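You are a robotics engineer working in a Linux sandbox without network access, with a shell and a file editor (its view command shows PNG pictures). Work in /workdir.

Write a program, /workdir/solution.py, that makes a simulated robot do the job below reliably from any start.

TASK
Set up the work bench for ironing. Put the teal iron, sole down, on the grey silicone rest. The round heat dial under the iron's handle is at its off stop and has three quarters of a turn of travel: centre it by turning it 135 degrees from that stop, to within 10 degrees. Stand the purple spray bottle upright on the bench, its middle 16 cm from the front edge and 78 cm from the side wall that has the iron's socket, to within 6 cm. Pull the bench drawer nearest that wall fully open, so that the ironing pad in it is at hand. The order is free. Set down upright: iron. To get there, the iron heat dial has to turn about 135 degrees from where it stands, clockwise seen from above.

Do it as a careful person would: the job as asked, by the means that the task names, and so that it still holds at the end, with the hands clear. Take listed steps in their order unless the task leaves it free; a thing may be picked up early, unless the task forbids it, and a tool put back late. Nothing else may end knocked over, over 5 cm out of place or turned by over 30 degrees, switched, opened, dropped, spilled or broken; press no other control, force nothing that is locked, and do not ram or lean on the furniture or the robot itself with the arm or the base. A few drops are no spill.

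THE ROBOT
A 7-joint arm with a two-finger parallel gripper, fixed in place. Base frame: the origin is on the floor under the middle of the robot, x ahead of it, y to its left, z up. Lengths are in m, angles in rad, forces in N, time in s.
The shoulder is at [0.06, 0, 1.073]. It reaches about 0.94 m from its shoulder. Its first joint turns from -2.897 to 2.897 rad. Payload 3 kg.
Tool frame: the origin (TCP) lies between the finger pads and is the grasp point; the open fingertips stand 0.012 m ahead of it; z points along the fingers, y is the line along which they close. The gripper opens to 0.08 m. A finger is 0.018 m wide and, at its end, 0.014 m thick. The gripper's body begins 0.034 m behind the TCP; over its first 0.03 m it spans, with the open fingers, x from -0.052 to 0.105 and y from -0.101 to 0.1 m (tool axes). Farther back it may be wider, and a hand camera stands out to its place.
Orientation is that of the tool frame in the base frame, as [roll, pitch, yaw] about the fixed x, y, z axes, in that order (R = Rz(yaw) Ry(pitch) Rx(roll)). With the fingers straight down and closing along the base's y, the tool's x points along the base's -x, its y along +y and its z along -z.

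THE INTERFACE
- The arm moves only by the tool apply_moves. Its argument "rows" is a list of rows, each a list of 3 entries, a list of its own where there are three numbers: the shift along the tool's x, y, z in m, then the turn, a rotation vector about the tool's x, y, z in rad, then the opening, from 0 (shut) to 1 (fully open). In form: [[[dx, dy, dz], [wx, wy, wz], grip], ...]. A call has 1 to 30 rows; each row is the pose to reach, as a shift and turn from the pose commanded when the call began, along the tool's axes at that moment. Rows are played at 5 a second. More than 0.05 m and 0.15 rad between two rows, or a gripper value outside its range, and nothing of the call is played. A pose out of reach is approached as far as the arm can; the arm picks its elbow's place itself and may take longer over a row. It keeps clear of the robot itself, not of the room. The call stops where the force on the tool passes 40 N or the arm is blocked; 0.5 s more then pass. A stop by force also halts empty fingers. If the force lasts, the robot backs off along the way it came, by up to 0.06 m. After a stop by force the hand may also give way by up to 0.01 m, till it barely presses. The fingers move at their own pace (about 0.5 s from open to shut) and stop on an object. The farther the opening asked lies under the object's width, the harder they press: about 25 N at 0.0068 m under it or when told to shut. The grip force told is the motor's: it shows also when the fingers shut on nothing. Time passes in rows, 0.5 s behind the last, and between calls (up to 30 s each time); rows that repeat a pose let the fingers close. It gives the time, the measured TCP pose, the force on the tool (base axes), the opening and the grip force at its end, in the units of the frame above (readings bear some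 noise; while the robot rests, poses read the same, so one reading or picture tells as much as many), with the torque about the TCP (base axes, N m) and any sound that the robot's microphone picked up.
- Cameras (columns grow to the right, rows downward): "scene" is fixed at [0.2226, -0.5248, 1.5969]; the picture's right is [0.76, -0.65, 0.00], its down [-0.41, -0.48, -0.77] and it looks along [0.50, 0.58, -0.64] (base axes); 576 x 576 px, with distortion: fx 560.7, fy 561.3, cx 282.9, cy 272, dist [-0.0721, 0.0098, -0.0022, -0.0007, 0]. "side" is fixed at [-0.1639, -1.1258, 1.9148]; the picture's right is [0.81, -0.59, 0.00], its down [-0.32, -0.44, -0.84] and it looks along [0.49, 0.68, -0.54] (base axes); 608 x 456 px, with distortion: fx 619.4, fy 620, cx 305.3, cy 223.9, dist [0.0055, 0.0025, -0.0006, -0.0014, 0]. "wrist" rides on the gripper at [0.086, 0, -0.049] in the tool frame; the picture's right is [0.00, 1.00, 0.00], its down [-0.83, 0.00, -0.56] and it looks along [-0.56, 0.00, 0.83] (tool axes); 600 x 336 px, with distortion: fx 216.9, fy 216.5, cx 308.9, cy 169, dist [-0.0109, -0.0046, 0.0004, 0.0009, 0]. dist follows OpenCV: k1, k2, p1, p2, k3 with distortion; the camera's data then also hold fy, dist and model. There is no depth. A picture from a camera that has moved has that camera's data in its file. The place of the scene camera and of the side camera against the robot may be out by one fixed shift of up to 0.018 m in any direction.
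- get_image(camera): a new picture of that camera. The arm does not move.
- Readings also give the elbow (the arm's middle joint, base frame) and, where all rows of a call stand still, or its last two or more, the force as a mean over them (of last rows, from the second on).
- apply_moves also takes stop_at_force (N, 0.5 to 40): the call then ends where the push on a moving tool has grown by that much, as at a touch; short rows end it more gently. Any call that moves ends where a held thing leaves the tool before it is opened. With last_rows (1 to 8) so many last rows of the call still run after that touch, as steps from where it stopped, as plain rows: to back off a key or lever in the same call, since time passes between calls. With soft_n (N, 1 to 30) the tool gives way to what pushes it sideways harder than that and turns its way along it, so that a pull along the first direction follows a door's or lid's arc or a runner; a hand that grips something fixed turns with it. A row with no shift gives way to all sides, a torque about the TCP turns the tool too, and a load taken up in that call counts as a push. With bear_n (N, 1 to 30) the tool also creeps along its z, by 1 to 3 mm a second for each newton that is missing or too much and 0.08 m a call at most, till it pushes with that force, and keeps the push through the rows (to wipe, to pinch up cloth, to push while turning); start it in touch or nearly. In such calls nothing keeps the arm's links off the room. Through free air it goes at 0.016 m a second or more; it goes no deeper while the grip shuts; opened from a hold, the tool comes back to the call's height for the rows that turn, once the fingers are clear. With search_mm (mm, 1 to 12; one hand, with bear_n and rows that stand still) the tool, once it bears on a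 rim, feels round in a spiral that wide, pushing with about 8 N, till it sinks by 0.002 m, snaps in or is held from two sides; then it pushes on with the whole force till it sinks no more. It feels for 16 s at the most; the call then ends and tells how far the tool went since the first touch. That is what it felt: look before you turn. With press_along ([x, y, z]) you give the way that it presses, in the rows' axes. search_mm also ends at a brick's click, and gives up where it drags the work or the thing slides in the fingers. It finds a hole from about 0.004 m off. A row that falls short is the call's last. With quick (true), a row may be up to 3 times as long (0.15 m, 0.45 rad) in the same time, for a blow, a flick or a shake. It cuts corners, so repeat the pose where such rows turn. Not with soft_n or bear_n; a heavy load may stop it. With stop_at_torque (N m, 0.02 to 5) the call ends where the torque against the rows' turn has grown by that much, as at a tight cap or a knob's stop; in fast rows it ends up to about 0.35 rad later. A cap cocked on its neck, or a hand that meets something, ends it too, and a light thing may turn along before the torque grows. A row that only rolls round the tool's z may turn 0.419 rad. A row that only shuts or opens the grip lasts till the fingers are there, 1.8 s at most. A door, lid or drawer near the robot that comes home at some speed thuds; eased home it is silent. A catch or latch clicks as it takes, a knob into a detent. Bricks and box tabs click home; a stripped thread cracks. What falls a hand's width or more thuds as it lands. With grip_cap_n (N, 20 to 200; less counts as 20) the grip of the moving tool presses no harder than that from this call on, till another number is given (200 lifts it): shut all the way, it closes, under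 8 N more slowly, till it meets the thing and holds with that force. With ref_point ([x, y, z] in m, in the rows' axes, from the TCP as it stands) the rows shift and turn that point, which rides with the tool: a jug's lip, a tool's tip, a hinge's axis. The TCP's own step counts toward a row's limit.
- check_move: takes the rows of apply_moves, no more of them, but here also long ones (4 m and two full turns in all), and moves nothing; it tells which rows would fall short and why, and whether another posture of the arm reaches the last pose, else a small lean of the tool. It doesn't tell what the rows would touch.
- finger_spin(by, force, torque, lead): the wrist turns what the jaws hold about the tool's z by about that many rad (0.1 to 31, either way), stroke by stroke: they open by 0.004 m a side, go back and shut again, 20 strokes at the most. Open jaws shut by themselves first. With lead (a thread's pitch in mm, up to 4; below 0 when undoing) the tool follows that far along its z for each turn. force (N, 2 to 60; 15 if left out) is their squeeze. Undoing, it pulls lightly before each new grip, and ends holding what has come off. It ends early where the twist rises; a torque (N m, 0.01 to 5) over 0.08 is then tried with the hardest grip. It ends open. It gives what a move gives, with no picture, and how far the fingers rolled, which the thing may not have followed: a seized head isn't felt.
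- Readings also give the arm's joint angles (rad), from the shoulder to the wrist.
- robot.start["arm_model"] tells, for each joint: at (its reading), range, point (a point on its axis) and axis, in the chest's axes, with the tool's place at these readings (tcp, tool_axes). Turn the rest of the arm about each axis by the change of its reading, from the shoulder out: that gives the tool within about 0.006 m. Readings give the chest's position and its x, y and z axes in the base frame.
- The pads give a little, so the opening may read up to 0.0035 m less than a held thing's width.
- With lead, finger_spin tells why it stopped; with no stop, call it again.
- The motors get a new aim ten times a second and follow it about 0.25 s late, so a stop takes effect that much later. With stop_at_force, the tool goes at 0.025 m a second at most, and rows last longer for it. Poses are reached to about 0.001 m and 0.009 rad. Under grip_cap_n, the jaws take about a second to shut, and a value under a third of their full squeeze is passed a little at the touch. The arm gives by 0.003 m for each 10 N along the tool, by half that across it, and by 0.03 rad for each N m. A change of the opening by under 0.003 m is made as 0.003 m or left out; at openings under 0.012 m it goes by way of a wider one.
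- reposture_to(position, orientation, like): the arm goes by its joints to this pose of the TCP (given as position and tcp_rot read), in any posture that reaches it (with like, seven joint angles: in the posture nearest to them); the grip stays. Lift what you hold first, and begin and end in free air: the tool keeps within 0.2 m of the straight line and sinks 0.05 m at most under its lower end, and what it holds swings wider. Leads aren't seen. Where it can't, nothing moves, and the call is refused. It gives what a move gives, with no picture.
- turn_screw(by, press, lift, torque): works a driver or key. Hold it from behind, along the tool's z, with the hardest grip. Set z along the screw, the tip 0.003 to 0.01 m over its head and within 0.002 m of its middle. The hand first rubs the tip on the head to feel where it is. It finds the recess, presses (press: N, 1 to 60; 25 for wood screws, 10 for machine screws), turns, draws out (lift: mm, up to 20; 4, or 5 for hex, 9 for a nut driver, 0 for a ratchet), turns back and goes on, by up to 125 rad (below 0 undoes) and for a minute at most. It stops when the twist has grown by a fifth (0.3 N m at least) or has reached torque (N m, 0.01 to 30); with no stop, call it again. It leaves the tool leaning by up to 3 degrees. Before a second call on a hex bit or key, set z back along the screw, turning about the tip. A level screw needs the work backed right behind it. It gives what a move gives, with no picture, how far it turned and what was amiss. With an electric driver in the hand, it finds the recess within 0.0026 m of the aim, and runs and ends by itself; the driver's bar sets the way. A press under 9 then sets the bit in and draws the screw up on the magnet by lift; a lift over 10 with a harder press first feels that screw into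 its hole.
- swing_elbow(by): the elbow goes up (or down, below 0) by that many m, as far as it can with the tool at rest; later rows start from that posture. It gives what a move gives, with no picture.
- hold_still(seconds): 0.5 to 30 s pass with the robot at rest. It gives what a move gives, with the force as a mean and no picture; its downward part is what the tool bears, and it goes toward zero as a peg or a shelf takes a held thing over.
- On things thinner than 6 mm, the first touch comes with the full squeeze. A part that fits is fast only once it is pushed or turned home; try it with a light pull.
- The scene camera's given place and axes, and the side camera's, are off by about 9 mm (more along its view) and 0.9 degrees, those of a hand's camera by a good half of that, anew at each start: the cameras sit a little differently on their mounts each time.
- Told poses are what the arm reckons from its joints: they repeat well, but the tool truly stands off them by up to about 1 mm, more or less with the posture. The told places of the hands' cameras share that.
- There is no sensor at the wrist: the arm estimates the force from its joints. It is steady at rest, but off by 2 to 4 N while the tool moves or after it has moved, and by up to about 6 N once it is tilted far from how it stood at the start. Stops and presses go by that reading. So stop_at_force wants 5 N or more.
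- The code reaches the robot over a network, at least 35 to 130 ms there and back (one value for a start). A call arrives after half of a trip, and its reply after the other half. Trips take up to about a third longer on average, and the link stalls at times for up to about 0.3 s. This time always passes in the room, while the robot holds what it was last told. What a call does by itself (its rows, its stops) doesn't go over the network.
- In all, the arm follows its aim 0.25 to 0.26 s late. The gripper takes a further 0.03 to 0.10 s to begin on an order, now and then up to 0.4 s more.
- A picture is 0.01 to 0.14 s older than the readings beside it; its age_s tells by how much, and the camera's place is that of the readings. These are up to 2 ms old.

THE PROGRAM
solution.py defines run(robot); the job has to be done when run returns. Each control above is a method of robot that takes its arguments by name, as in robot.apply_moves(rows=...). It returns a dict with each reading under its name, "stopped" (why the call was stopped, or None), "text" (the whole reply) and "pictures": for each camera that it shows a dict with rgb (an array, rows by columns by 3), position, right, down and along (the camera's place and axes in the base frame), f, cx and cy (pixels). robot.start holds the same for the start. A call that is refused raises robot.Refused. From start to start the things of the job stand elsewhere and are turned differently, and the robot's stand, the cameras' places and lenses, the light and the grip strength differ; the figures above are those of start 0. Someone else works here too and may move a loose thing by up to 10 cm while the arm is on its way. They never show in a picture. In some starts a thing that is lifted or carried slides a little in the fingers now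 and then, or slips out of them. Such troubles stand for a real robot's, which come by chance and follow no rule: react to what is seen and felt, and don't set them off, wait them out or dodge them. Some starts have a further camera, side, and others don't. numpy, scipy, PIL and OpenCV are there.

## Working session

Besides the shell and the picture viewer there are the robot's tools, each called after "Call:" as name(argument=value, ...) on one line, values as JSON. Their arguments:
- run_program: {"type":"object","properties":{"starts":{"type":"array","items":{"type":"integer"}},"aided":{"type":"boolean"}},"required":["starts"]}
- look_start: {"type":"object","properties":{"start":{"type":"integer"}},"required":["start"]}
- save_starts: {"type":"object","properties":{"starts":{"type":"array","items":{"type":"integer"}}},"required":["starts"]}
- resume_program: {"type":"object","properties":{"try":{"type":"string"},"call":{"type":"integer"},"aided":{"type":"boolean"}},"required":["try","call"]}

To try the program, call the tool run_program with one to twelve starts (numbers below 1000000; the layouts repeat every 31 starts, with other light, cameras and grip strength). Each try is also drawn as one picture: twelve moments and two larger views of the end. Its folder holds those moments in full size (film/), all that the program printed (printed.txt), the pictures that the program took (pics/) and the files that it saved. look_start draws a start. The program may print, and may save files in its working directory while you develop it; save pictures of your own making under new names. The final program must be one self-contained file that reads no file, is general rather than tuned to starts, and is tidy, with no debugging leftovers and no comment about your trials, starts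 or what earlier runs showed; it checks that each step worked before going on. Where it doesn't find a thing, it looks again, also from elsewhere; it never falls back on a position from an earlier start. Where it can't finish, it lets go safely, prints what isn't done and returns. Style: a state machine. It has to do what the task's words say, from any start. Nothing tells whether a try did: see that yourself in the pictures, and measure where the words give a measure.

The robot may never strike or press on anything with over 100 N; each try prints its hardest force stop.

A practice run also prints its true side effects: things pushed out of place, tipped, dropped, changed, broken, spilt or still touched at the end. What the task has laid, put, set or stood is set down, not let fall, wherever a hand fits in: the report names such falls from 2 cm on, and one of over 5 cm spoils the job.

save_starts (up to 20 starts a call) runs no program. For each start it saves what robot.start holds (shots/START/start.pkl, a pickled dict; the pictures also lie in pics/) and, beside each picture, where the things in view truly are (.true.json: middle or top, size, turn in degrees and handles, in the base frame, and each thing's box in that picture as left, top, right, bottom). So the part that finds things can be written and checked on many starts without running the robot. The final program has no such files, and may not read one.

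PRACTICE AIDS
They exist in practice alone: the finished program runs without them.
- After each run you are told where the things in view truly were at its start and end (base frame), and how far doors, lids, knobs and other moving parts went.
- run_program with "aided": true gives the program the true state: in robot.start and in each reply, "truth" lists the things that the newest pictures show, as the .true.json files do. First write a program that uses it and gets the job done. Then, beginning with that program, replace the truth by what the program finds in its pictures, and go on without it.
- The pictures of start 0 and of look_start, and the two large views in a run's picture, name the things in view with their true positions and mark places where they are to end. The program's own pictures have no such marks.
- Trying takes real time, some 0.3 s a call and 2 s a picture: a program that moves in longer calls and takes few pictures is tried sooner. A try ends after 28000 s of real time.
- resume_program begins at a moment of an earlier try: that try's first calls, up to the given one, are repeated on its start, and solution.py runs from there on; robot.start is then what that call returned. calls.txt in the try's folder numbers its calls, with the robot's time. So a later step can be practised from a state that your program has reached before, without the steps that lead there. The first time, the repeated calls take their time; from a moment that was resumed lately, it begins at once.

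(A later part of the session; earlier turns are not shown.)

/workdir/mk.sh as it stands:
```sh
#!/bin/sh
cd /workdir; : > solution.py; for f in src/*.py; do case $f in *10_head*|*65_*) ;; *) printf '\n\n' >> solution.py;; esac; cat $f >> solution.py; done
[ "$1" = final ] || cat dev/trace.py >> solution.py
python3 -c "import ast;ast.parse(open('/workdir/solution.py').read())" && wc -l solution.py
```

Call:
run_program(starts=[195,204,206,208,209,212,215,216])

```text
start 195: the program ran to its end; ended at 249 s after 145 calls; force stops 0; side effects: none; picture: runs/019_start195/film.png
truly, at the start (base frame, m): iron middle [0.631, 0.599, 0.836], turned -178.0 degrees; silicone iron rest middle [0.607, 0.303, 0.766], turned -90.0 degrees; iron heat dial middle [0.616, 0.599, 0.839], turned to 0.0 degrees (shut 0.0, open 270.0); small spray bottle middle [0.509, 0.143, 0.872], turned -179.0 degrees; work bench top [0.78, -0.02, 0.76], turned 90.0 degrees; left bench drawer middle [0.512, 0.434, 0.632], slid to 0.0 (shut 0.0, open 0.33); small spray bottle trigger middle [0.54, 0.144, 0.94], turned to -0.0 degrees (shut 0.0, open 20.0)
truly, at the end (base frame, m): iron middle [0.607, 0.305, 0.841], turned -180.0 degrees; silicone iron rest middle [0.607, 0.303, 0.766], turned -90.0 degrees; iron heat dial middle [0.592, 0.304, 0.845], turned to 130.8 degrees (shut 0.0, open 270.0); small spray bottle middle [0.487, -0.031, 0.872], turned 179.0 degrees; work bench top [0.78, -0.02, 0.76], turned 90.0 degrees; left bench drawer middle [0.328, 0.433, 0.632], slid to 0.1846 (shut 0.0, open 0.33); iron cord middle [0.489, 0.559, 0.948]; bench light switch rocker middle [0.38, 0.745, 1.243], turned to 7.0 degrees (shut -7.0, open 7.0); iron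 plug middle [0.63, 0.748, 1.3], turned 0.0 degrees
truly, parts that move: iron heat dial turns from 0 (shut) to 270 (open) degrees: 0 at the start, 0 to 130.8 on the way, 130.8 at the end; left bench drawer slides from 0 (shut) to 330 (open) mm: 0 at the start, 0 to 184.9 on the way, 184.6 at the end; small spray bottle trigger turns from 0 (shut) to 20 (open) degrees: -0 at the start, -0 to -0 on the way, -0 at the end; bench light switch rocker turns from -7 (shut) to 7 (open) degrees: 7 at the start, 7 to 7 on the way, 7 at the end; door handle turns from 0 (shut) to 40 (open) degrees: -0 at the start, -0 to -0 on the way, -0 at the end
iron: the iron slipped or caught on the way
Not done: the drawer fully open (it stands 19 of 33 cm out, where its front meets the stand of the robot).
[1, 1, 2, 3, 2, 2, 1]

start 204: the program ran to its end; ended at 233 s after 126 calls; force stops 0; side effects: none; picture: runs/019_start204/film.png
truly, at the start (base frame, m): iron middle [0.69, 0.599, 0.836], turned 92.0 degrees; silicone iron rest middle [0.7, 0.35, 0.766], turned 90.0 degrees; iron heat dial middle [0.689, 0.614, 0.839], turned to 0.0 degrees (shut 0.0, open 270.0); small spray bottle middle [0.632, 0.127, 0.872], turned 58.0 degrees; work bench top [0.88, -0.02, 0.76], turned 90.0 degrees; left bench drawer middle [0.612, 0.433, 0.632], slid to 0.0 (shut 0.0, open 0.33)
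truly, at the end (base frame, m): iron middle [0.698, 0.348, 0.841], turned 1.0 degrees; silicone iron rest middle [0.7, 0.35, 0.766], turned 90.0 degrees; iron heat dial middle [0.713, 0.348, 0.845], turned to 135.5 degrees (shut 0.0, open 270.0); small spray bottle middle [0.57, -0.021, 0.872], turned 55.0 degrees; work bench top [0.88, -0.02, 0.76], turned 90.0 degrees; left bench drawer middle [0.328, 0.433, 0.632], slid to 0.2848 (shut 0.0, open 0.33); bench light switch rocker middle [0.48, 0.745, 1.243], turned to 7.0 degrees (shut -7.0, open 7.0); iron cord middle [0.748, 0.599, 0.922]; iron plug middle [0.73, 0.748, 1.3], turned 0.0 degrees
truly, parts that move: iron heat dial turns from 0 (shut) to 270 (open) degrees: 0 at the start, 0 to 135.5 on the way, 135.5 at the end; left bench drawer slides from 0 (shut) to 330 (open) mm: 0 at the start, 0 to 284.9 on the way, 284.8 at the end; small spray bottle trigger turns from 0 (shut) to 20 (open) degrees: -0 at the start, -0 to -0 on the way, -0 at the end; bench light switch rocker turns from -7 (shut) to 7 (open) degrees: 7 at the start, 7 to 7 on the way, 7 at the end; middle bench drawer slides from 0 (shut) to 330 (open) mm: 0 at the start, 0 to 0 on the way, 0 at the end; door handle turns from 0 (shut) to 40 (open) degrees: -0 at the start, -0 to -0 on the way, -0 at the end
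Not done: the drawer fully open (it stands 29 of 33 cm out, where its front meets the stand of the robot).
[1, 1, 2, 2, 2, 2, 1]

start 206: the program ran to its end; ended at 220 s after 119 calls; force stops 0; side effects: none; picture: runs/019_start206/film.png
truly, at the start (base frame, m): iron middle [0.663, 0.638, 0.836], turned -169.0 degrees; silicone iron rest middle [0.606, 0.312, 0.766], turned -77.0 degrees; iron heat dial middle [0.648, 0.635, 0.839], turned to 0.0 degrees (shut 0.0, open 270.0); small spray bottle middle [0.54, 0.091, 0.872], turned 66.0 degrees; work bench top [0.78, -0.02, 0.76], turned 90.0 degrees; left bench drawer middle [0.512, 0.433, 0.632], slid to 0.0 (shut 0.0, open 0.33); small spray bottle trigger middle [0.528, 0.063, 0.94], turned to -0.0 degrees (shut 0.0, open 20.0)
truly, at the end (base frame, m): iron middle [0.605, 0.314, 0.842], turned -166.0 degrees; silicone iron rest middle [0.606, 0.312, 0.766], turned -77.0 degrees; iron heat dial middle [0.591, 0.31, 0.845], turned to 134.7 degrees (shut 0.0, open 270.0); small spray bottle middle [0.48, -0.027, 0.872], turned 63.0 degrees; work bench top [0.78, -0.02, 0.76], turned 90.0 degrees; left bench drawer middle [0.328, 0.433, 0.632], slid to 0.1848 (shut 0.0, open 0.33); iron cord middle [0.491, 0.538, 0.955]; bench light switch rocker middle [0.38, 0.745, 1.243], turned to 7.0 degrees (shut -7.0, open 7.0); iron plug middle [0.63, 0.748, 1.3], turned 0.0 degrees
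truly, parts that move: iron heat dial turns from 0 (shut) to 270 (open) degrees: 0 at the start, 0 to 134.7 on the way, 134.7 at the end; left bench drawer slides from 0 (shut) to 330 (open) mm: 0 at the start, 0 to 184.9 on the way, 184.8 at the end; small spray bottle trigger turns from 0 (shut) to 20 (open) degrees: -0 at the start, -0 to -0 on the way, -0 at the end; bench light switch rocker turns from -7 (shut) to 7 (open) degrees: 7 at the start, 7 to 7 on the way, 7 at the end; door handle turns from 0 (shut) to 40 (open) degrees: -0 at the start, -0 to -0 on the way, -0 at the end
Not done: the drawer fully open (it stands 19 of 33 cm out, where its front meets the stand of the robot).
[1, 1, 2, 2, 2, 2, 1]

start 208: the program ran to its end; ended at 244 s after 142 calls; force stops 0; side effects: none; picture: runs/019_start208/film.png
truly, at the start (base frame, m): iron middle [0.592, 0.591, 0.836], turned -72.0 degrees; silicone iron rest middle [0.632, 0.285, 0.766], turned -86.0 degrees; iron heat dial middle [0.597, 0.577, 0.839], turned to 0.0 degrees (shut 0.0, open 270.0); small spray bottle middle [0.497, 0.102, 0.872], turned -114.0 degrees; work bench top [0.78, -0.02, 0.76], turned 90.0 degrees; left bench drawer middle [0.512, 0.433, 0.632], slid to 0.0 (shut 0.0, open 0.33); small spray bottle trigger middle [0.51, 0.13, 0.94], turned to -0.0 degrees (shut 0.0, open 20.0)
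truly, at the end (base frame, m): iron middle [0.631, 0.293, 0.841], turned 2.0 degrees; silicone iron rest middle [0.632, 0.285, 0.766], turned -86.0 degrees; iron heat dial middle [0.646, 0.294, 0.845], turned to 131.9 degrees (shut 0.0, open 270.0); small spray bottle middle [0.482, -0.019, 0.872], turned -118.0 degrees; work bench top [0.78, -0.02, 0.76], turned 90.0 degrees; left bench drawer middle [0.328, 0.433, 0.632], slid to 0.1848 (shut 0.0, open 0.33); bench light switch rocker middle [0.38, 0.745, 1.243], turned to 7.0 degrees (shut -7.0, open 7.0); iron plug middle [0.63, 0.748, 1.3], turned 0.0 degrees; iron cord middle [0.717, 0.572, 0.928]
truly, parts that move: iron heat dial turns from 0 (shut) to 270 (open) degrees: 0 at the start, 0 to 131.9 on the way, 131.9 at the end; left bench drawer slides from 0 (shut) to 330 (open) mm: 0 at the start, 0 to 184.9 on the way, 184.8 at the end; small spray bottle trigger turns from 0 (shut) to 20 (open) degrees: -0 at the start, -0 to -0 on the way, -0 at the end; bench light switch rocker turns from -7 (shut) to 7 (open) degrees: 7 at the start, 7 to 7 on the way, 7 at the end; middle bench drawer slides from 0 (shut) to 330 (open) mm: 0 at the start, 0 to 0 on the way, 0 at the end; door handle turns from 0 (shut) to 40 (open) degrees: -0 at the start, -0 to -0 on the way, -0 at the end
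Not done: the drawer fully open (it stands 19 of 33 cm out, where its front meets the stand of the robot).
[1, 1, 2, 2, 4, 2, 1]

start 209: the program ran to its end; ended at 238 s after 130 calls; force stops 0; side effects: none; picture: runs/019_start209/film.png
truly, at the start (base frame, m): iron middle [0.614, 0.597, 0.836], turned 156.0 degrees; silicone iron rest middle [0.6, 0.35, 0.766], turned 90.0 degrees; iron heat dial middle [0.6, 0.603, 0.839], turned to 0.0 degrees (shut 0.0, open 270.0); small spray bottle middle [0.494, 0.121, 0.872], turned 132.0 degrees; work bench top [0.78, -0.02, 0.76], turned 90.0 degrees; left bench drawer middle [0.512, 0.433, 0.632], slid to 0.0 (shut 0.0, open 0.33); bench light switch rocker middle [0.38, 0.745, 1.243], turned to 7.0 degrees (shut -7.0, open 7.0); iron cord middle [0.453, 0.732, 0.957]; door handle middle [-0.007, 0.782, 1.0], turned to -0.0 degrees (shut 0.0, open 40.0)
truly, at the end (base frame, m): iron middle [0.6, 0.351, 0.841], turned 180.0 degrees; silicone iron rest middle [0.6, 0.35, 0.766], turned 90.0 degrees; iron heat dial middle [0.585, 0.351, 0.845], turned to 131.5 degrees (shut 0.0, open 270.0); small spray bottle middle [0.481, -0.031, 0.872], turned 128.0 degrees; work bench top [0.78, -0.02, 0.76], turned 90.0 degrees; left bench drawer middle [0.328, 0.433, 0.632], slid to 0.1846 (shut 0.0, open 0.33); iron cord middle [0.466, 0.571, 0.961]; bench light switch rocker middle [0.38, 0.745, 1.243], turned to 7.0 degrees (shut -7.0, open 7.0); iron plug middle [0.63, 0.748, 1.3], turned 0.0 degrees
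truly, parts that move: iron heat dial turns from 0 (shut) to 270 (open) degrees: 0 at the start, 0 to 131.5 on the way, 131.5 at the end; left bench drawer slides from 0 (shut) to 330 (open) mm: 0 at the start, 0 to 184.6 on the way, 184.6 at the end; bench light switch rocker turns from -7 (shut) to 7 (open) degrees: 7 at the start, 7 to 7 on the way, 7 at the end; door handle turns from 0 (shut) to 40 (open) degrees: -0 at the start, -0 to -0 on the way, -0 at the end; small spray bottle trigger turns from 0 (shut) to 20 (open) degrees: -0 at the start, -0 to -0 on the way, -0 at the end; middle bench drawer slides from 0 (shut) to 330 (open) mm: 0 at the start, 0 to 0 on the way, 0 at the end
Not done: the drawer fully open (it stands 19 of 33 cm out, where its front meets the stand of the robot).
[1, 1, 2, 2, 3, 2, 1]

start 212: the program ran to its end; ended at 222 s after 120 calls; force stops 0; side effects: none; picture: runs/019_start212/film.png
truly, at the start (base frame, m): iron middle [0.696, 0.506, 0.836], turned -90.0 degrees; silicone iron rest middle [0.7, 0.25, 0.766], turned 90.0 degrees; iron heat dial middle [0.696, 0.491, 0.839], turned to 0.0 degrees (shut 0.0, open 270.0); small spray bottle middle [0.671, -0.016, 0.872], turned 111.0 degrees; work bench top [0.88, -0.12, 0.76], turned 90.0 degrees; left bench drawer middle [0.612, 0.334, 0.632], slid to 0.0 (shut 0.0, open 0.33); bench light switch rocker middle [0.48, 0.645, 1.243], turned to 7.0 degrees (shut -7.0, open 7.0); latch bolt middle [0.192, 0.682, 1.0], slid to -0.0 (shut 0.0, open 0.014); door handle middle [0.093, 0.682, 1.0], turned to -0.0 degrees (shut 0.0, open 40.0)
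truly, at the end (base frame, m): iron middle [0.698, 0.259, 0.841], turned -178.0 degrees; silicone iron rest middle [0.7, 0.25, 0.766], turned 90.0 degrees; iron heat dial middle [0.683, 0.259, 0.845], turned to 137.9 degrees (shut 0.0, open 270.0); small spray bottle middle [0.581, -0.134, 0.872], turned 110.0 degrees; work bench top [0.88, -0.12, 0.76], turned 90.0 degrees; left bench drawer middle [0.328, 0.333, 0.632], slid to 0.2847 (shut 0.0, open 0.33); iron cord middle [0.689, 0.402, 0.978]; bench light switch rocker middle [0.48, 0.645, 1.243], turned to 7.0 degrees (shut -7.0, open 7.0); iron plug middle [0.73, 0.648, 1.3], turned 0.0 degrees
truly, parts that move: iron heat dial turns from 0 (shut) to 270 (open) degrees: 0 at the start, 0 to 137.9 on the way, 137.9 at the end; left bench drawer slides from 0 (shut) to 330 (open) mm: 0 at the start, 0 to 284.8 on the way, 284.7 at the end; bench light switch rocker turns from -7 (shut) to 7 (open) degrees: 7 at the start, 7 to 7 on the way, 7 at the end; latch bolt slides from 0 (shut) to 14 (open) mm: -0 at the start, -0 to -0 on the way, -0 at the end; door handle turns from 0 (shut) to 40 (open) degrees: -0 at the start, -0 to -0 on the way, -0 at the end; small spray bottle trigger turns from 0 (shut) to 20 (open) degrees: -0 at the start, -0 to -0 on the way, -0 at the end; middle bench drawer slides from 0 (shut) to 330 (open) mm: 0 at the start, 0 to 0 on the way, 0 at the end
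Not done: the drawer fully open (it stands 28 of 33 cm out, where its front meets the stand of the robot).
[1, 1, 2, 2, 2, 2, 1]

start 215: the program ran to its end; ended at 210 s after 119 calls; force stops 0; side effects: none; picture: runs/019_start215/film.png
truly, at the start (base frame, m): iron middle [0.645, 0.568, 0.836], turned -8.0 degrees; silicone iron rest middle [0.6, 0.25, 0.766], turned 90.0 degrees; iron heat dial middle [0.66, 0.566, 0.839], turned to 0.0 degrees (shut 0.0, open 270.0); small spray bottle middle [0.563, 0.089, 0.872], turned -172.0 degrees; work bench top [0.78, -0.12, 0.76], turned 90.0 degrees; left bench drawer middle [0.512, 0.334, 0.632], slid to 0.0 (shut 0.0, open 0.33); small spray bottle trigger middle [0.594, 0.093, 0.94], turned to -0.0 degrees (shut 0.0, open 20.0)
truly, at the end (base frame, m): iron middle [0.598, 0.254, 0.841], turned -1.0 degrees; silicone iron rest middle [0.6, 0.25, 0.766], turned 90.0 degrees; iron heat dial middle [0.613, 0.254, 0.845], turned to 135.6 degrees (shut 0.0, open 270.0); small spray bottle middle [0.491, -0.102, 0.872], turned -178.0 degrees; work bench top [0.78, -0.12, 0.76], turned 90.0 degrees; left bench drawer middle [0.328, 0.333, 0.632], slid to 0.1847 (shut 0.0, open 0.33); bench light switch rocker middle [0.38, 0.645, 1.243], turned to 7.0 degrees (shut -7.0, open 7.0); iron cord middle [0.692, 0.467, 0.938]; iron plug middle [0.63, 0.648, 1.3], turned 0.0 degrees
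truly, parts that move: iron heat dial turns from 0 (shut) to 270 (open) degrees: 0 at the start, 0 to 135.6 on the way, 135.6 at the end; left bench drawer slides from 0 (shut) to 330 (open) mm: 0 at the start, 0 to 184.8 on the way, 184.7 at the end; small spray bottle trigger turns from 0 (shut) to 20 (open) degrees: -0 at the start, -0 to -0 on the way, -0 at the end; bench light switch rocker turns from -7 (shut) to 7 (open) degrees: 7 at the start, 7 to 7 on the way, 7 at the end; middle bench drawer slides from 0 (shut) to 330 (open) mm: 0 at the start, 0 to 0 on the way, 0 at the end; door handle turns from 0 (shut) to 40 (open) degrees: -0 at the start, -0 to -0 on the way, -0 at the end
Not done: the drawer fully open (it stands 19 of 33 cm out, where its front meets the stand of the robot).
[1, 1, 2, 2, 2, 2, 1]

start 216: the program ran to its end; ended at 243 s after 133 calls; force stops 0; side effects: none; picture: runs/019_start216/film.png
truly, at the start (base frame, m): iron middle [0.654, 0.592, 0.836], turned -132.0 degrees; silicone iron rest middle [0.65, 0.3, 0.766], turned 90.0 degrees; iron heat dial middle [0.644, 0.581, 0.839], turned to 0.0 degrees (shut 0.0, open 270.0); small spray bottle middle [0.616, 0.15, 0.872], turned 82.0 degrees; work bench top [0.83, -0.07, 0.76], turned 90.0 degrees; left bench drawer middle [0.562, 0.384, 0.632], slid to 0.0 (shut 0.0, open 0.33); latch bolt middle [0.142, 0.732, 1.0], slid to -0.0 (shut 0.0, open 0.014); door handle middle [0.043, 0.732, 1.0], turned to -0.0 degrees (shut 0.0, open 40.0); bench light switch rocker middle [0.43, 0.695, 1.243], turned to 7.0 degrees (shut -7.0, open 7.0)
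truly, at the end (base frame, m): iron middle [0.651, 0.299, 0.841], turned -180.0 degrees; silicone iron rest middle [0.65, 0.3, 0.766], turned 90.0 degrees; iron heat dial middle [0.636, 0.299, 0.845], turned to 133.0 degrees (shut 0.0, open 270.0); small spray bottle middle [0.528, -0.09, 0.872], turned 79.0 degrees; work bench top [0.83, -0.07, 0.76], turned 90.0 degrees; left bench drawer middle [0.328, 0.383, 0.632], slid to 0.2347 (shut 0.0, open 0.33); iron cord middle [0.576, 0.547, 0.925]; bench light switch rocker middle [0.43, 0.695, 1.243], turned to 7.0 degrees (shut -7.0, open 7.0); iron plug middle [0.68, 0.698, 1.3], turned 0.0 degrees
truly, parts that move: iron heat dial turns from 0 (shut) to 270 (open) degrees: 0 at the start, 0 to 133 on the way, 133 at the end; left bench drawer slides from 0 (shut) to 330 (open) mm: 0 at the start, 0 to 234.8 on the way, 234.7 at the end; latch bolt slides from 0 (shut) to 14 (open) mm: -0 at the start, -0 to -0 on the way, -0 at the end; door handle turns from 0 (shut) to 40 (open) degrees: -0 at the start, -0 to -0 on the way, -0 at the end; bench light switch rocker turns from -7 (shut) to 7 (open) degrees: 7 at the start, 7 to 7 on the way, 7 at the end; small spray bottle trigger turns from 0 (shut) to 20 (open) degrees: -0 at the start, -0 to -0 on the way, -0 at the end; room door turns from 0 (shut) to 90 (open) degrees: 0 at the start, 0 to 0 on the way, 0 at the end
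Not done: the drawer fully open (it stands 24 of 33 cm out, where its front meets the stand of the robot).
[1, 1, 2, 2, 3, 2, 1]
```

```bash
cd /workdir; ls runs/019_start215/film runs/019_start215/pics | head -60
```

```text
runs/019_start215/film:
00_0s.png
01_17s.png
02_29s.png
03_47s.png
04_65s.png
05_83s.png
06_99s.png
07_117s.png
08_139s.png
09_165s.png
10_186s.png
11_210s.png

runs/019_start215/pics:
000_scene.json
000_scene.png
000_side.json
000_side.png
000_wrist.json
000_wrist.png
002_wrist.json
002_wrist.png
006_wrist.json
006_wrist.png
010_wrist.json
010_wrist.png
014_wrist.json
014_wrist.png
016_wrist.json
016_wrist.png
033_wrist.json
033_wrist.png
037_wrist.json
037_wrist.png
041_wrist.json
041_wrist.png
045_wrist.json
045_wrist.png
050_wrist.json
050_wrist.png
056_wrist.json
056_wrist.png
060_wrist.json
060_wrist.png
078_wrist.json
078_wrist.png
082_wrist.json
082_wrist.png
086_wrist.json
086_wrist.png
110_wrist.json
110_wrist.png
119_wrist.json
119_wrist.png
139_wrist.json
139_wrist.png
144_wrist.json
144_wrist.png
148_wrist.json
```

View /workdir/runs/019_start215/film.png

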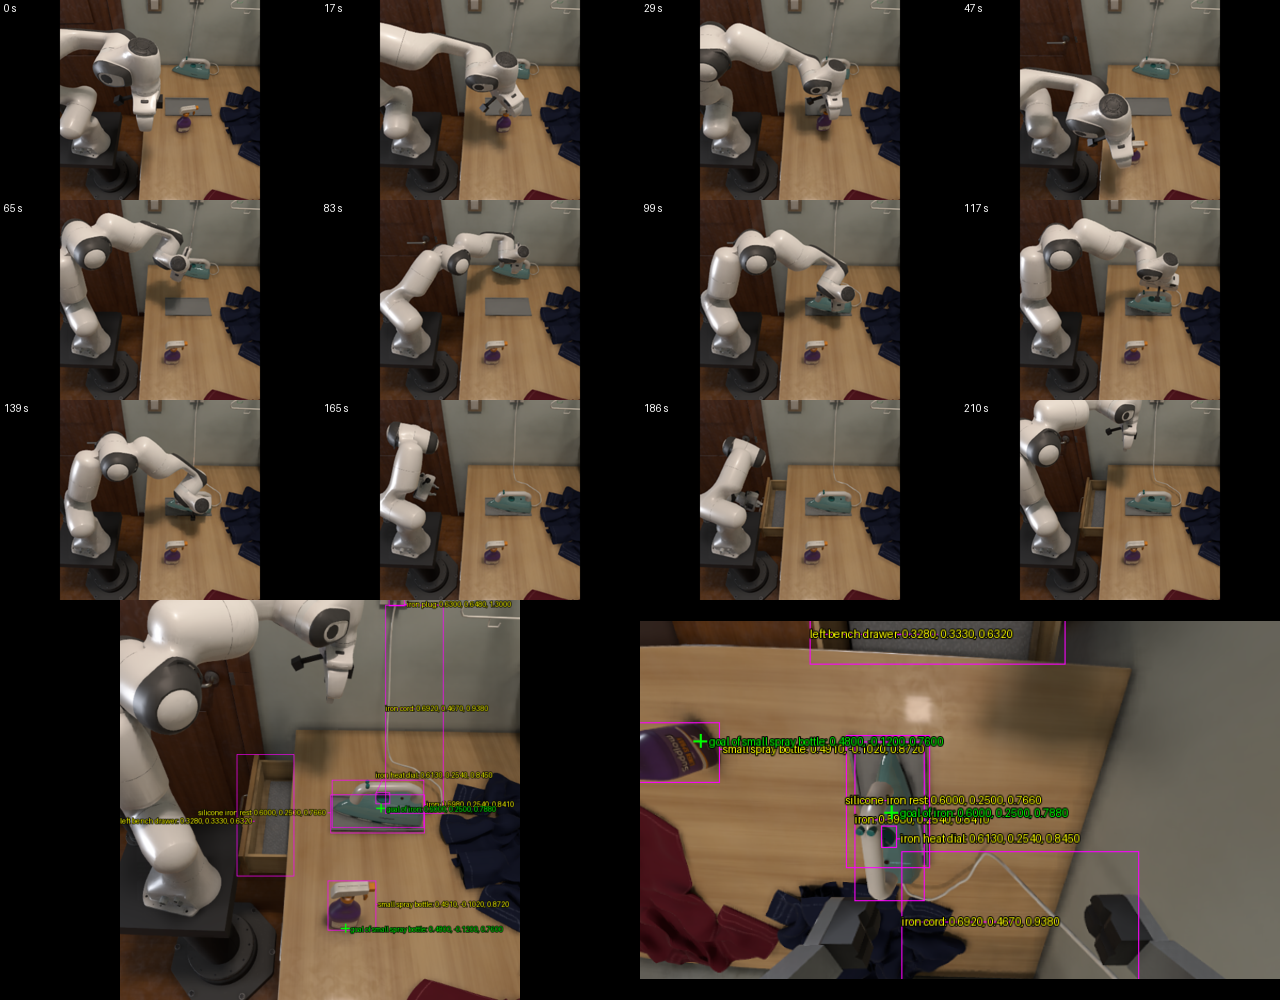

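```bash
cd /workdir; ./mk.sh final; python3 dev/lint.py; awk 'length>120' solution.py | wc -l; grep -nE "open\(|pickle|truth|print\(" solution.py; sed -n '/^# -* the job/,$p' solution.py | sed -n '1,205p'
```

```text
1314 solution.py
unused ['dial', '__init__', '_', 'orient', 'review', 'survey']
undefined []
unused attrs set()
0
984:                print(f'{state}: {trouble}')
990:            print(f'Not done: {GOALS[goal]} ({reason}).')
992:            print('The bench is set up for ironing.')
# ---------------------------------------------------------------- the job

THINGS = ('iron', 'bottle', 'rest')
MIDDLE = {'iron': 0.05, 'bottle': 0.11, 'rest': 0.0}
HELD_WIDTH = {'iron': (0.018, 0.035), 'bottle': (0.019, 0.029), 'bar': (0.006, 0.014)}
EMPTY_WIDTH = 0.004

# The states in their order, with the number of visits that each is allowed.
STATES = {'orient': 4, 'survey': 4, 'bottle': 7, 'iron': 8, 'dial': 10, 'drawer': 10, 'review': 3}
GOALS = {'bottle': 'the spray bottle on its spot', 'iron': 'the iron on its rest',
         'dial': 'the heat dial at its centre', 'drawer': 'the drawer fully open'}


def bearing_of(point):
    """The direction in which a point lies from the shoulder."""
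    return np.arctan2(point[Y], point[X] - SHOULDER_X)


class Job:
    """The state machine. A state looks first, acts only where its goal is not met, and names the next state.

    After acting it names itself, so every goal is ticked off by a fresh look.
    """

    def __init__(self, robot):
        self.robot = robot
        self.driver, self.sight, self.scene = Driver(robot), Sight(), Scene()
        self.poses = self.scene.poses
        self.undone = dict.fromkeys(GOALS, 'it was not got to')
        self.visits = dict.fromkeys(STATES, 0)
        self.wood, self.overview, self.doubted = None, [], {}
        self.setbacks, self.drawer_stopped = 0, False

    def run(self):
        state = 'orient'
        while state:
            self.visits[state] += 1
            if self.visits[state] > STATES[state]:
                state = self.after(state) if self.overview else None
                continue
            try:
                state = getattr(self, state)()
            except (Setback, self.robot.Refused) as trouble:
                print(f'{state}: {trouble}')
                if state in GOALS:
                    self.undone[state] = str(trouble)
                self.recover()
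                state = 'orient' if state == 'survey' else state
        for goal, reason in self.undone.items():
            print(f'Not done: {GOALS[goal]} ({reason}).')
        if not self.undone:
            print('The bench is set up for ironing.')

    def after(self, state):
        """The next state that has something left to do."""
        later = list(STATES)[list(STATES).index(state) + 1:]
        return next((other for other in later if other in self.undone or other not in GOALS), None)

    def done(self, state):
        self.undone.pop(state, None)
        return self.after(state)

    def recover(self):
        """Gives the empty hand some room."""
        driver = self.driver
        self.setbacks += 1
        if 'bench' in self.poses:
            situation = (driver.joints, self.scene.boxes(), driver.opening)
            if driver.arm.gaps(*situation).min() < 0.05:
                with suppress(Setback, self.robot.Refused):
                    driver.follow(driver.arm.way_out(*situation), step=0.005, stop_at_force=12)

    # ---- planning and looking

    def plan(self, tasks, opening, failure):
        """A plan for the first of the tasks that the arm can do."""
        for task in tasks:
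            plan = self.driver.arm.search(*task, self.driver.joints, opening, 1200)
            if plan:
                return plan
        raise Setback(failure)

    def go(self, plan):
        if not self.driver.travel(plan.joints[0], self.scene.boxes(), self.scene.cord()):
            raise Setback('the arm found no free way')

    def snap(self):
        return Picture(self.driver.picture('wrist'), self.driver.pose, self.wood)

    def look(self, target, reach, slope, bearing, spread, level=False):
        """A wrist picture of the target. After a setback it is taken from somewhere else."""
        bearing = bearing + 0.6 * spread * np.sin(2.4 * self.setbacks)
        for more in (0, 0.25, 0.5, 1, 1.5, 2):
            view = self.scene.view(target, np.add(reach, (0, 0.12 * more)), np.add(slope, (-0.1 * more, 0.1 * more)),
                                   bearing, spread * (1 + more), level and more < 0.5)
            plan = self.driver.arm.search(*view, self.driver.joints, OPEN, 600)
            if plan and self.driver.travel(plan.joints[0], self.scene.boxes(), self.scene.cord()):
                if self.driver.opening < OPEN:
                    self.driver.grip(OPEN)
                return self.snap()
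        raise Setback('no place to look from')

    def look_over(self):
        bench = self.poses['bench']
        return [self.look(target, (0.40, 0.52), (60 * DEG, 85 * DEG), heading(bench), 0.6, level=True)
                for target in place(bench, [(0.18, -0.6, 0), (0.18, -0.25, 0)])]

    def note(self, pictures, wanted):
        """Takes the wanted things' poses from the pictures, and those of others that have clearly moved."""
        fit = self.sight.locate(THINGS, pictures, self.poses)
        for name, pose in fit.poses.items():
            if (name in wanted or name not in self.poses
                    or (fit.support[name] > 30 and distance(pose, self.poses[name]) > 0.015)):
                self.poses[name] = pose
        return set(fit.poses)

    def inspect(self, name, *others):
        """Looks at a thing from two sides; searches the whole bench for it if it is not where it was."""
        for searching in (name not in self.poses, True):
            if searching:
                self.note(self.look_over(), THINGS)
            if name in self.poses:
                target = place(self.poses[name], (0, 0, MIDDLE[name]))
                pictures = [self.look(target, (0.26, 0.36), (45 * DEG, 70 * DEG), bearing_of(target) + side, 0.6)
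                            for side in (-0.7, 0.7)]
                seen = self.note(pictures, (name, *others))
                if name in seen:
                    return seen
                del self.poses[name]
        raise Setback(f'the {name} is not to be seen')

    def confirm(self, name):
        """A last look before the grasp, unless a doubt about this very place has just been cleared up."""
        pose, doubted = self.poses[name], self.doubted.pop(name, None)
        if doubted is None or distance(pose, doubted) > 0.008:
            picture = self.snap()
            nearby = [pose @ shift(*off) for off in 0.003 * np.r_[np.eye(2), -np.eye(2)]]
            if max(self.sight.agreement(name, near, picture) for near in nearby) < 0.35:
                self.doubted[name] = pose
                raise Setback(f'the {name} does not show where it was seen')

    # ---- handling

    def holds(self, name):
        return HELD_WIDTH[name][0] < self.driver.width < HELD_WIDTH[name][1]

    def carry(self, name, plan):
        """Grasps a thing, carries it low over the bench and sets it down, wherever the carry ends."""
        driver, start = self.driver, self.poses[name]
        self.go(plan)
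        self.confirm(name)
        driver.grip(WIDE)
        try:
            if driver.follow(plan.poses[1], step=0.005, stop_at_force=8):
                raise Setback(f'the hand touched something on its way to the {name}')
            driver.grip(0)
            if not self.holds(name):
                raise Setback(f'the fingers did not close on the {name} as they should')
            in_hand = np.linalg.inv(driver.pose) @ start
            try:
                if (driver.follow(plan.poses[2], step=0.008)
                        or driver.follow(plan.poses[3:-2], step=0.012, twist=0.06) or not self.holds(name)):
                    raise Setback(f'the {name} slipped or caught on the way')
            finally:
                self.poses[name] = self.set_down(name, in_hand)
        finally:
            driver.grip(WIDE)
            driver.advance(-BACK_OFF, step=0.02)

    def set_down(self, name, in_hand):
        """Lowers what the hand holds till it stands, and tells where that is."""
        driver = self.driver
        held = driver.pose @ in_hand
        pose = standing(name, shift(*held[:3, 3]) @ turn(Z, heading(held)), self.poses)
        goal = shift(z=pose[Z, 3] - held[Z, 3] - 0.003) @ driver.pose
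        # An early touch is believed once it is felt again at the same height: the thing has slid in the fingers.
        for touches in range(4):
            before = driver.pose
            if driver.width < EMPTY_WIDTH or distance(before, goal) < 0.006:
                break
            touched = driver.follow(goal, step=0.002, stop_at_force=9)
            if not touched or (touches and distance(before, driver.pose) < 0.002):
                break
        return pose

    def roll_dial(self, plan, angle):
        """Rolls the dial's rim along under the shut fingertips, in strokes."""
        driver = self.driver
        driver.grip(0)
        self.go(plan)
        try:
            for strokes in range(int(abs(angle) / (50 * DEG)) + 1, 0, -1):
                length = angle / strokes * DIAL_RADIUS + np.sign(angle) * 0.0022
                start = plan.poses[1] @ shift(y=-length / 2)
                if driver.follow(start, step=0.01) or not driver.advance(0.021, step=0.002, stop_at_force=6):
                    raise Setback('the fingertips did not meet the dial')
                touch = driver.pose
                if between(start, touch)[0][Z] < 0.004:
                    raise Setback('the fingertips met something before the dial')
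                if driver.follow(touch @ shift(y=length), step=0.002, bear_n=min(8 + 2 * self.visits['dial'], 14)):
                    raise Setback('the stroke on the dial was stopped')
                angle -= between(touch, driver.pose)[0][Y] / DIAL_RADIUS
                driver.advance(-0.012)
        finally:
            driver.follow(plan.poses[0])
```

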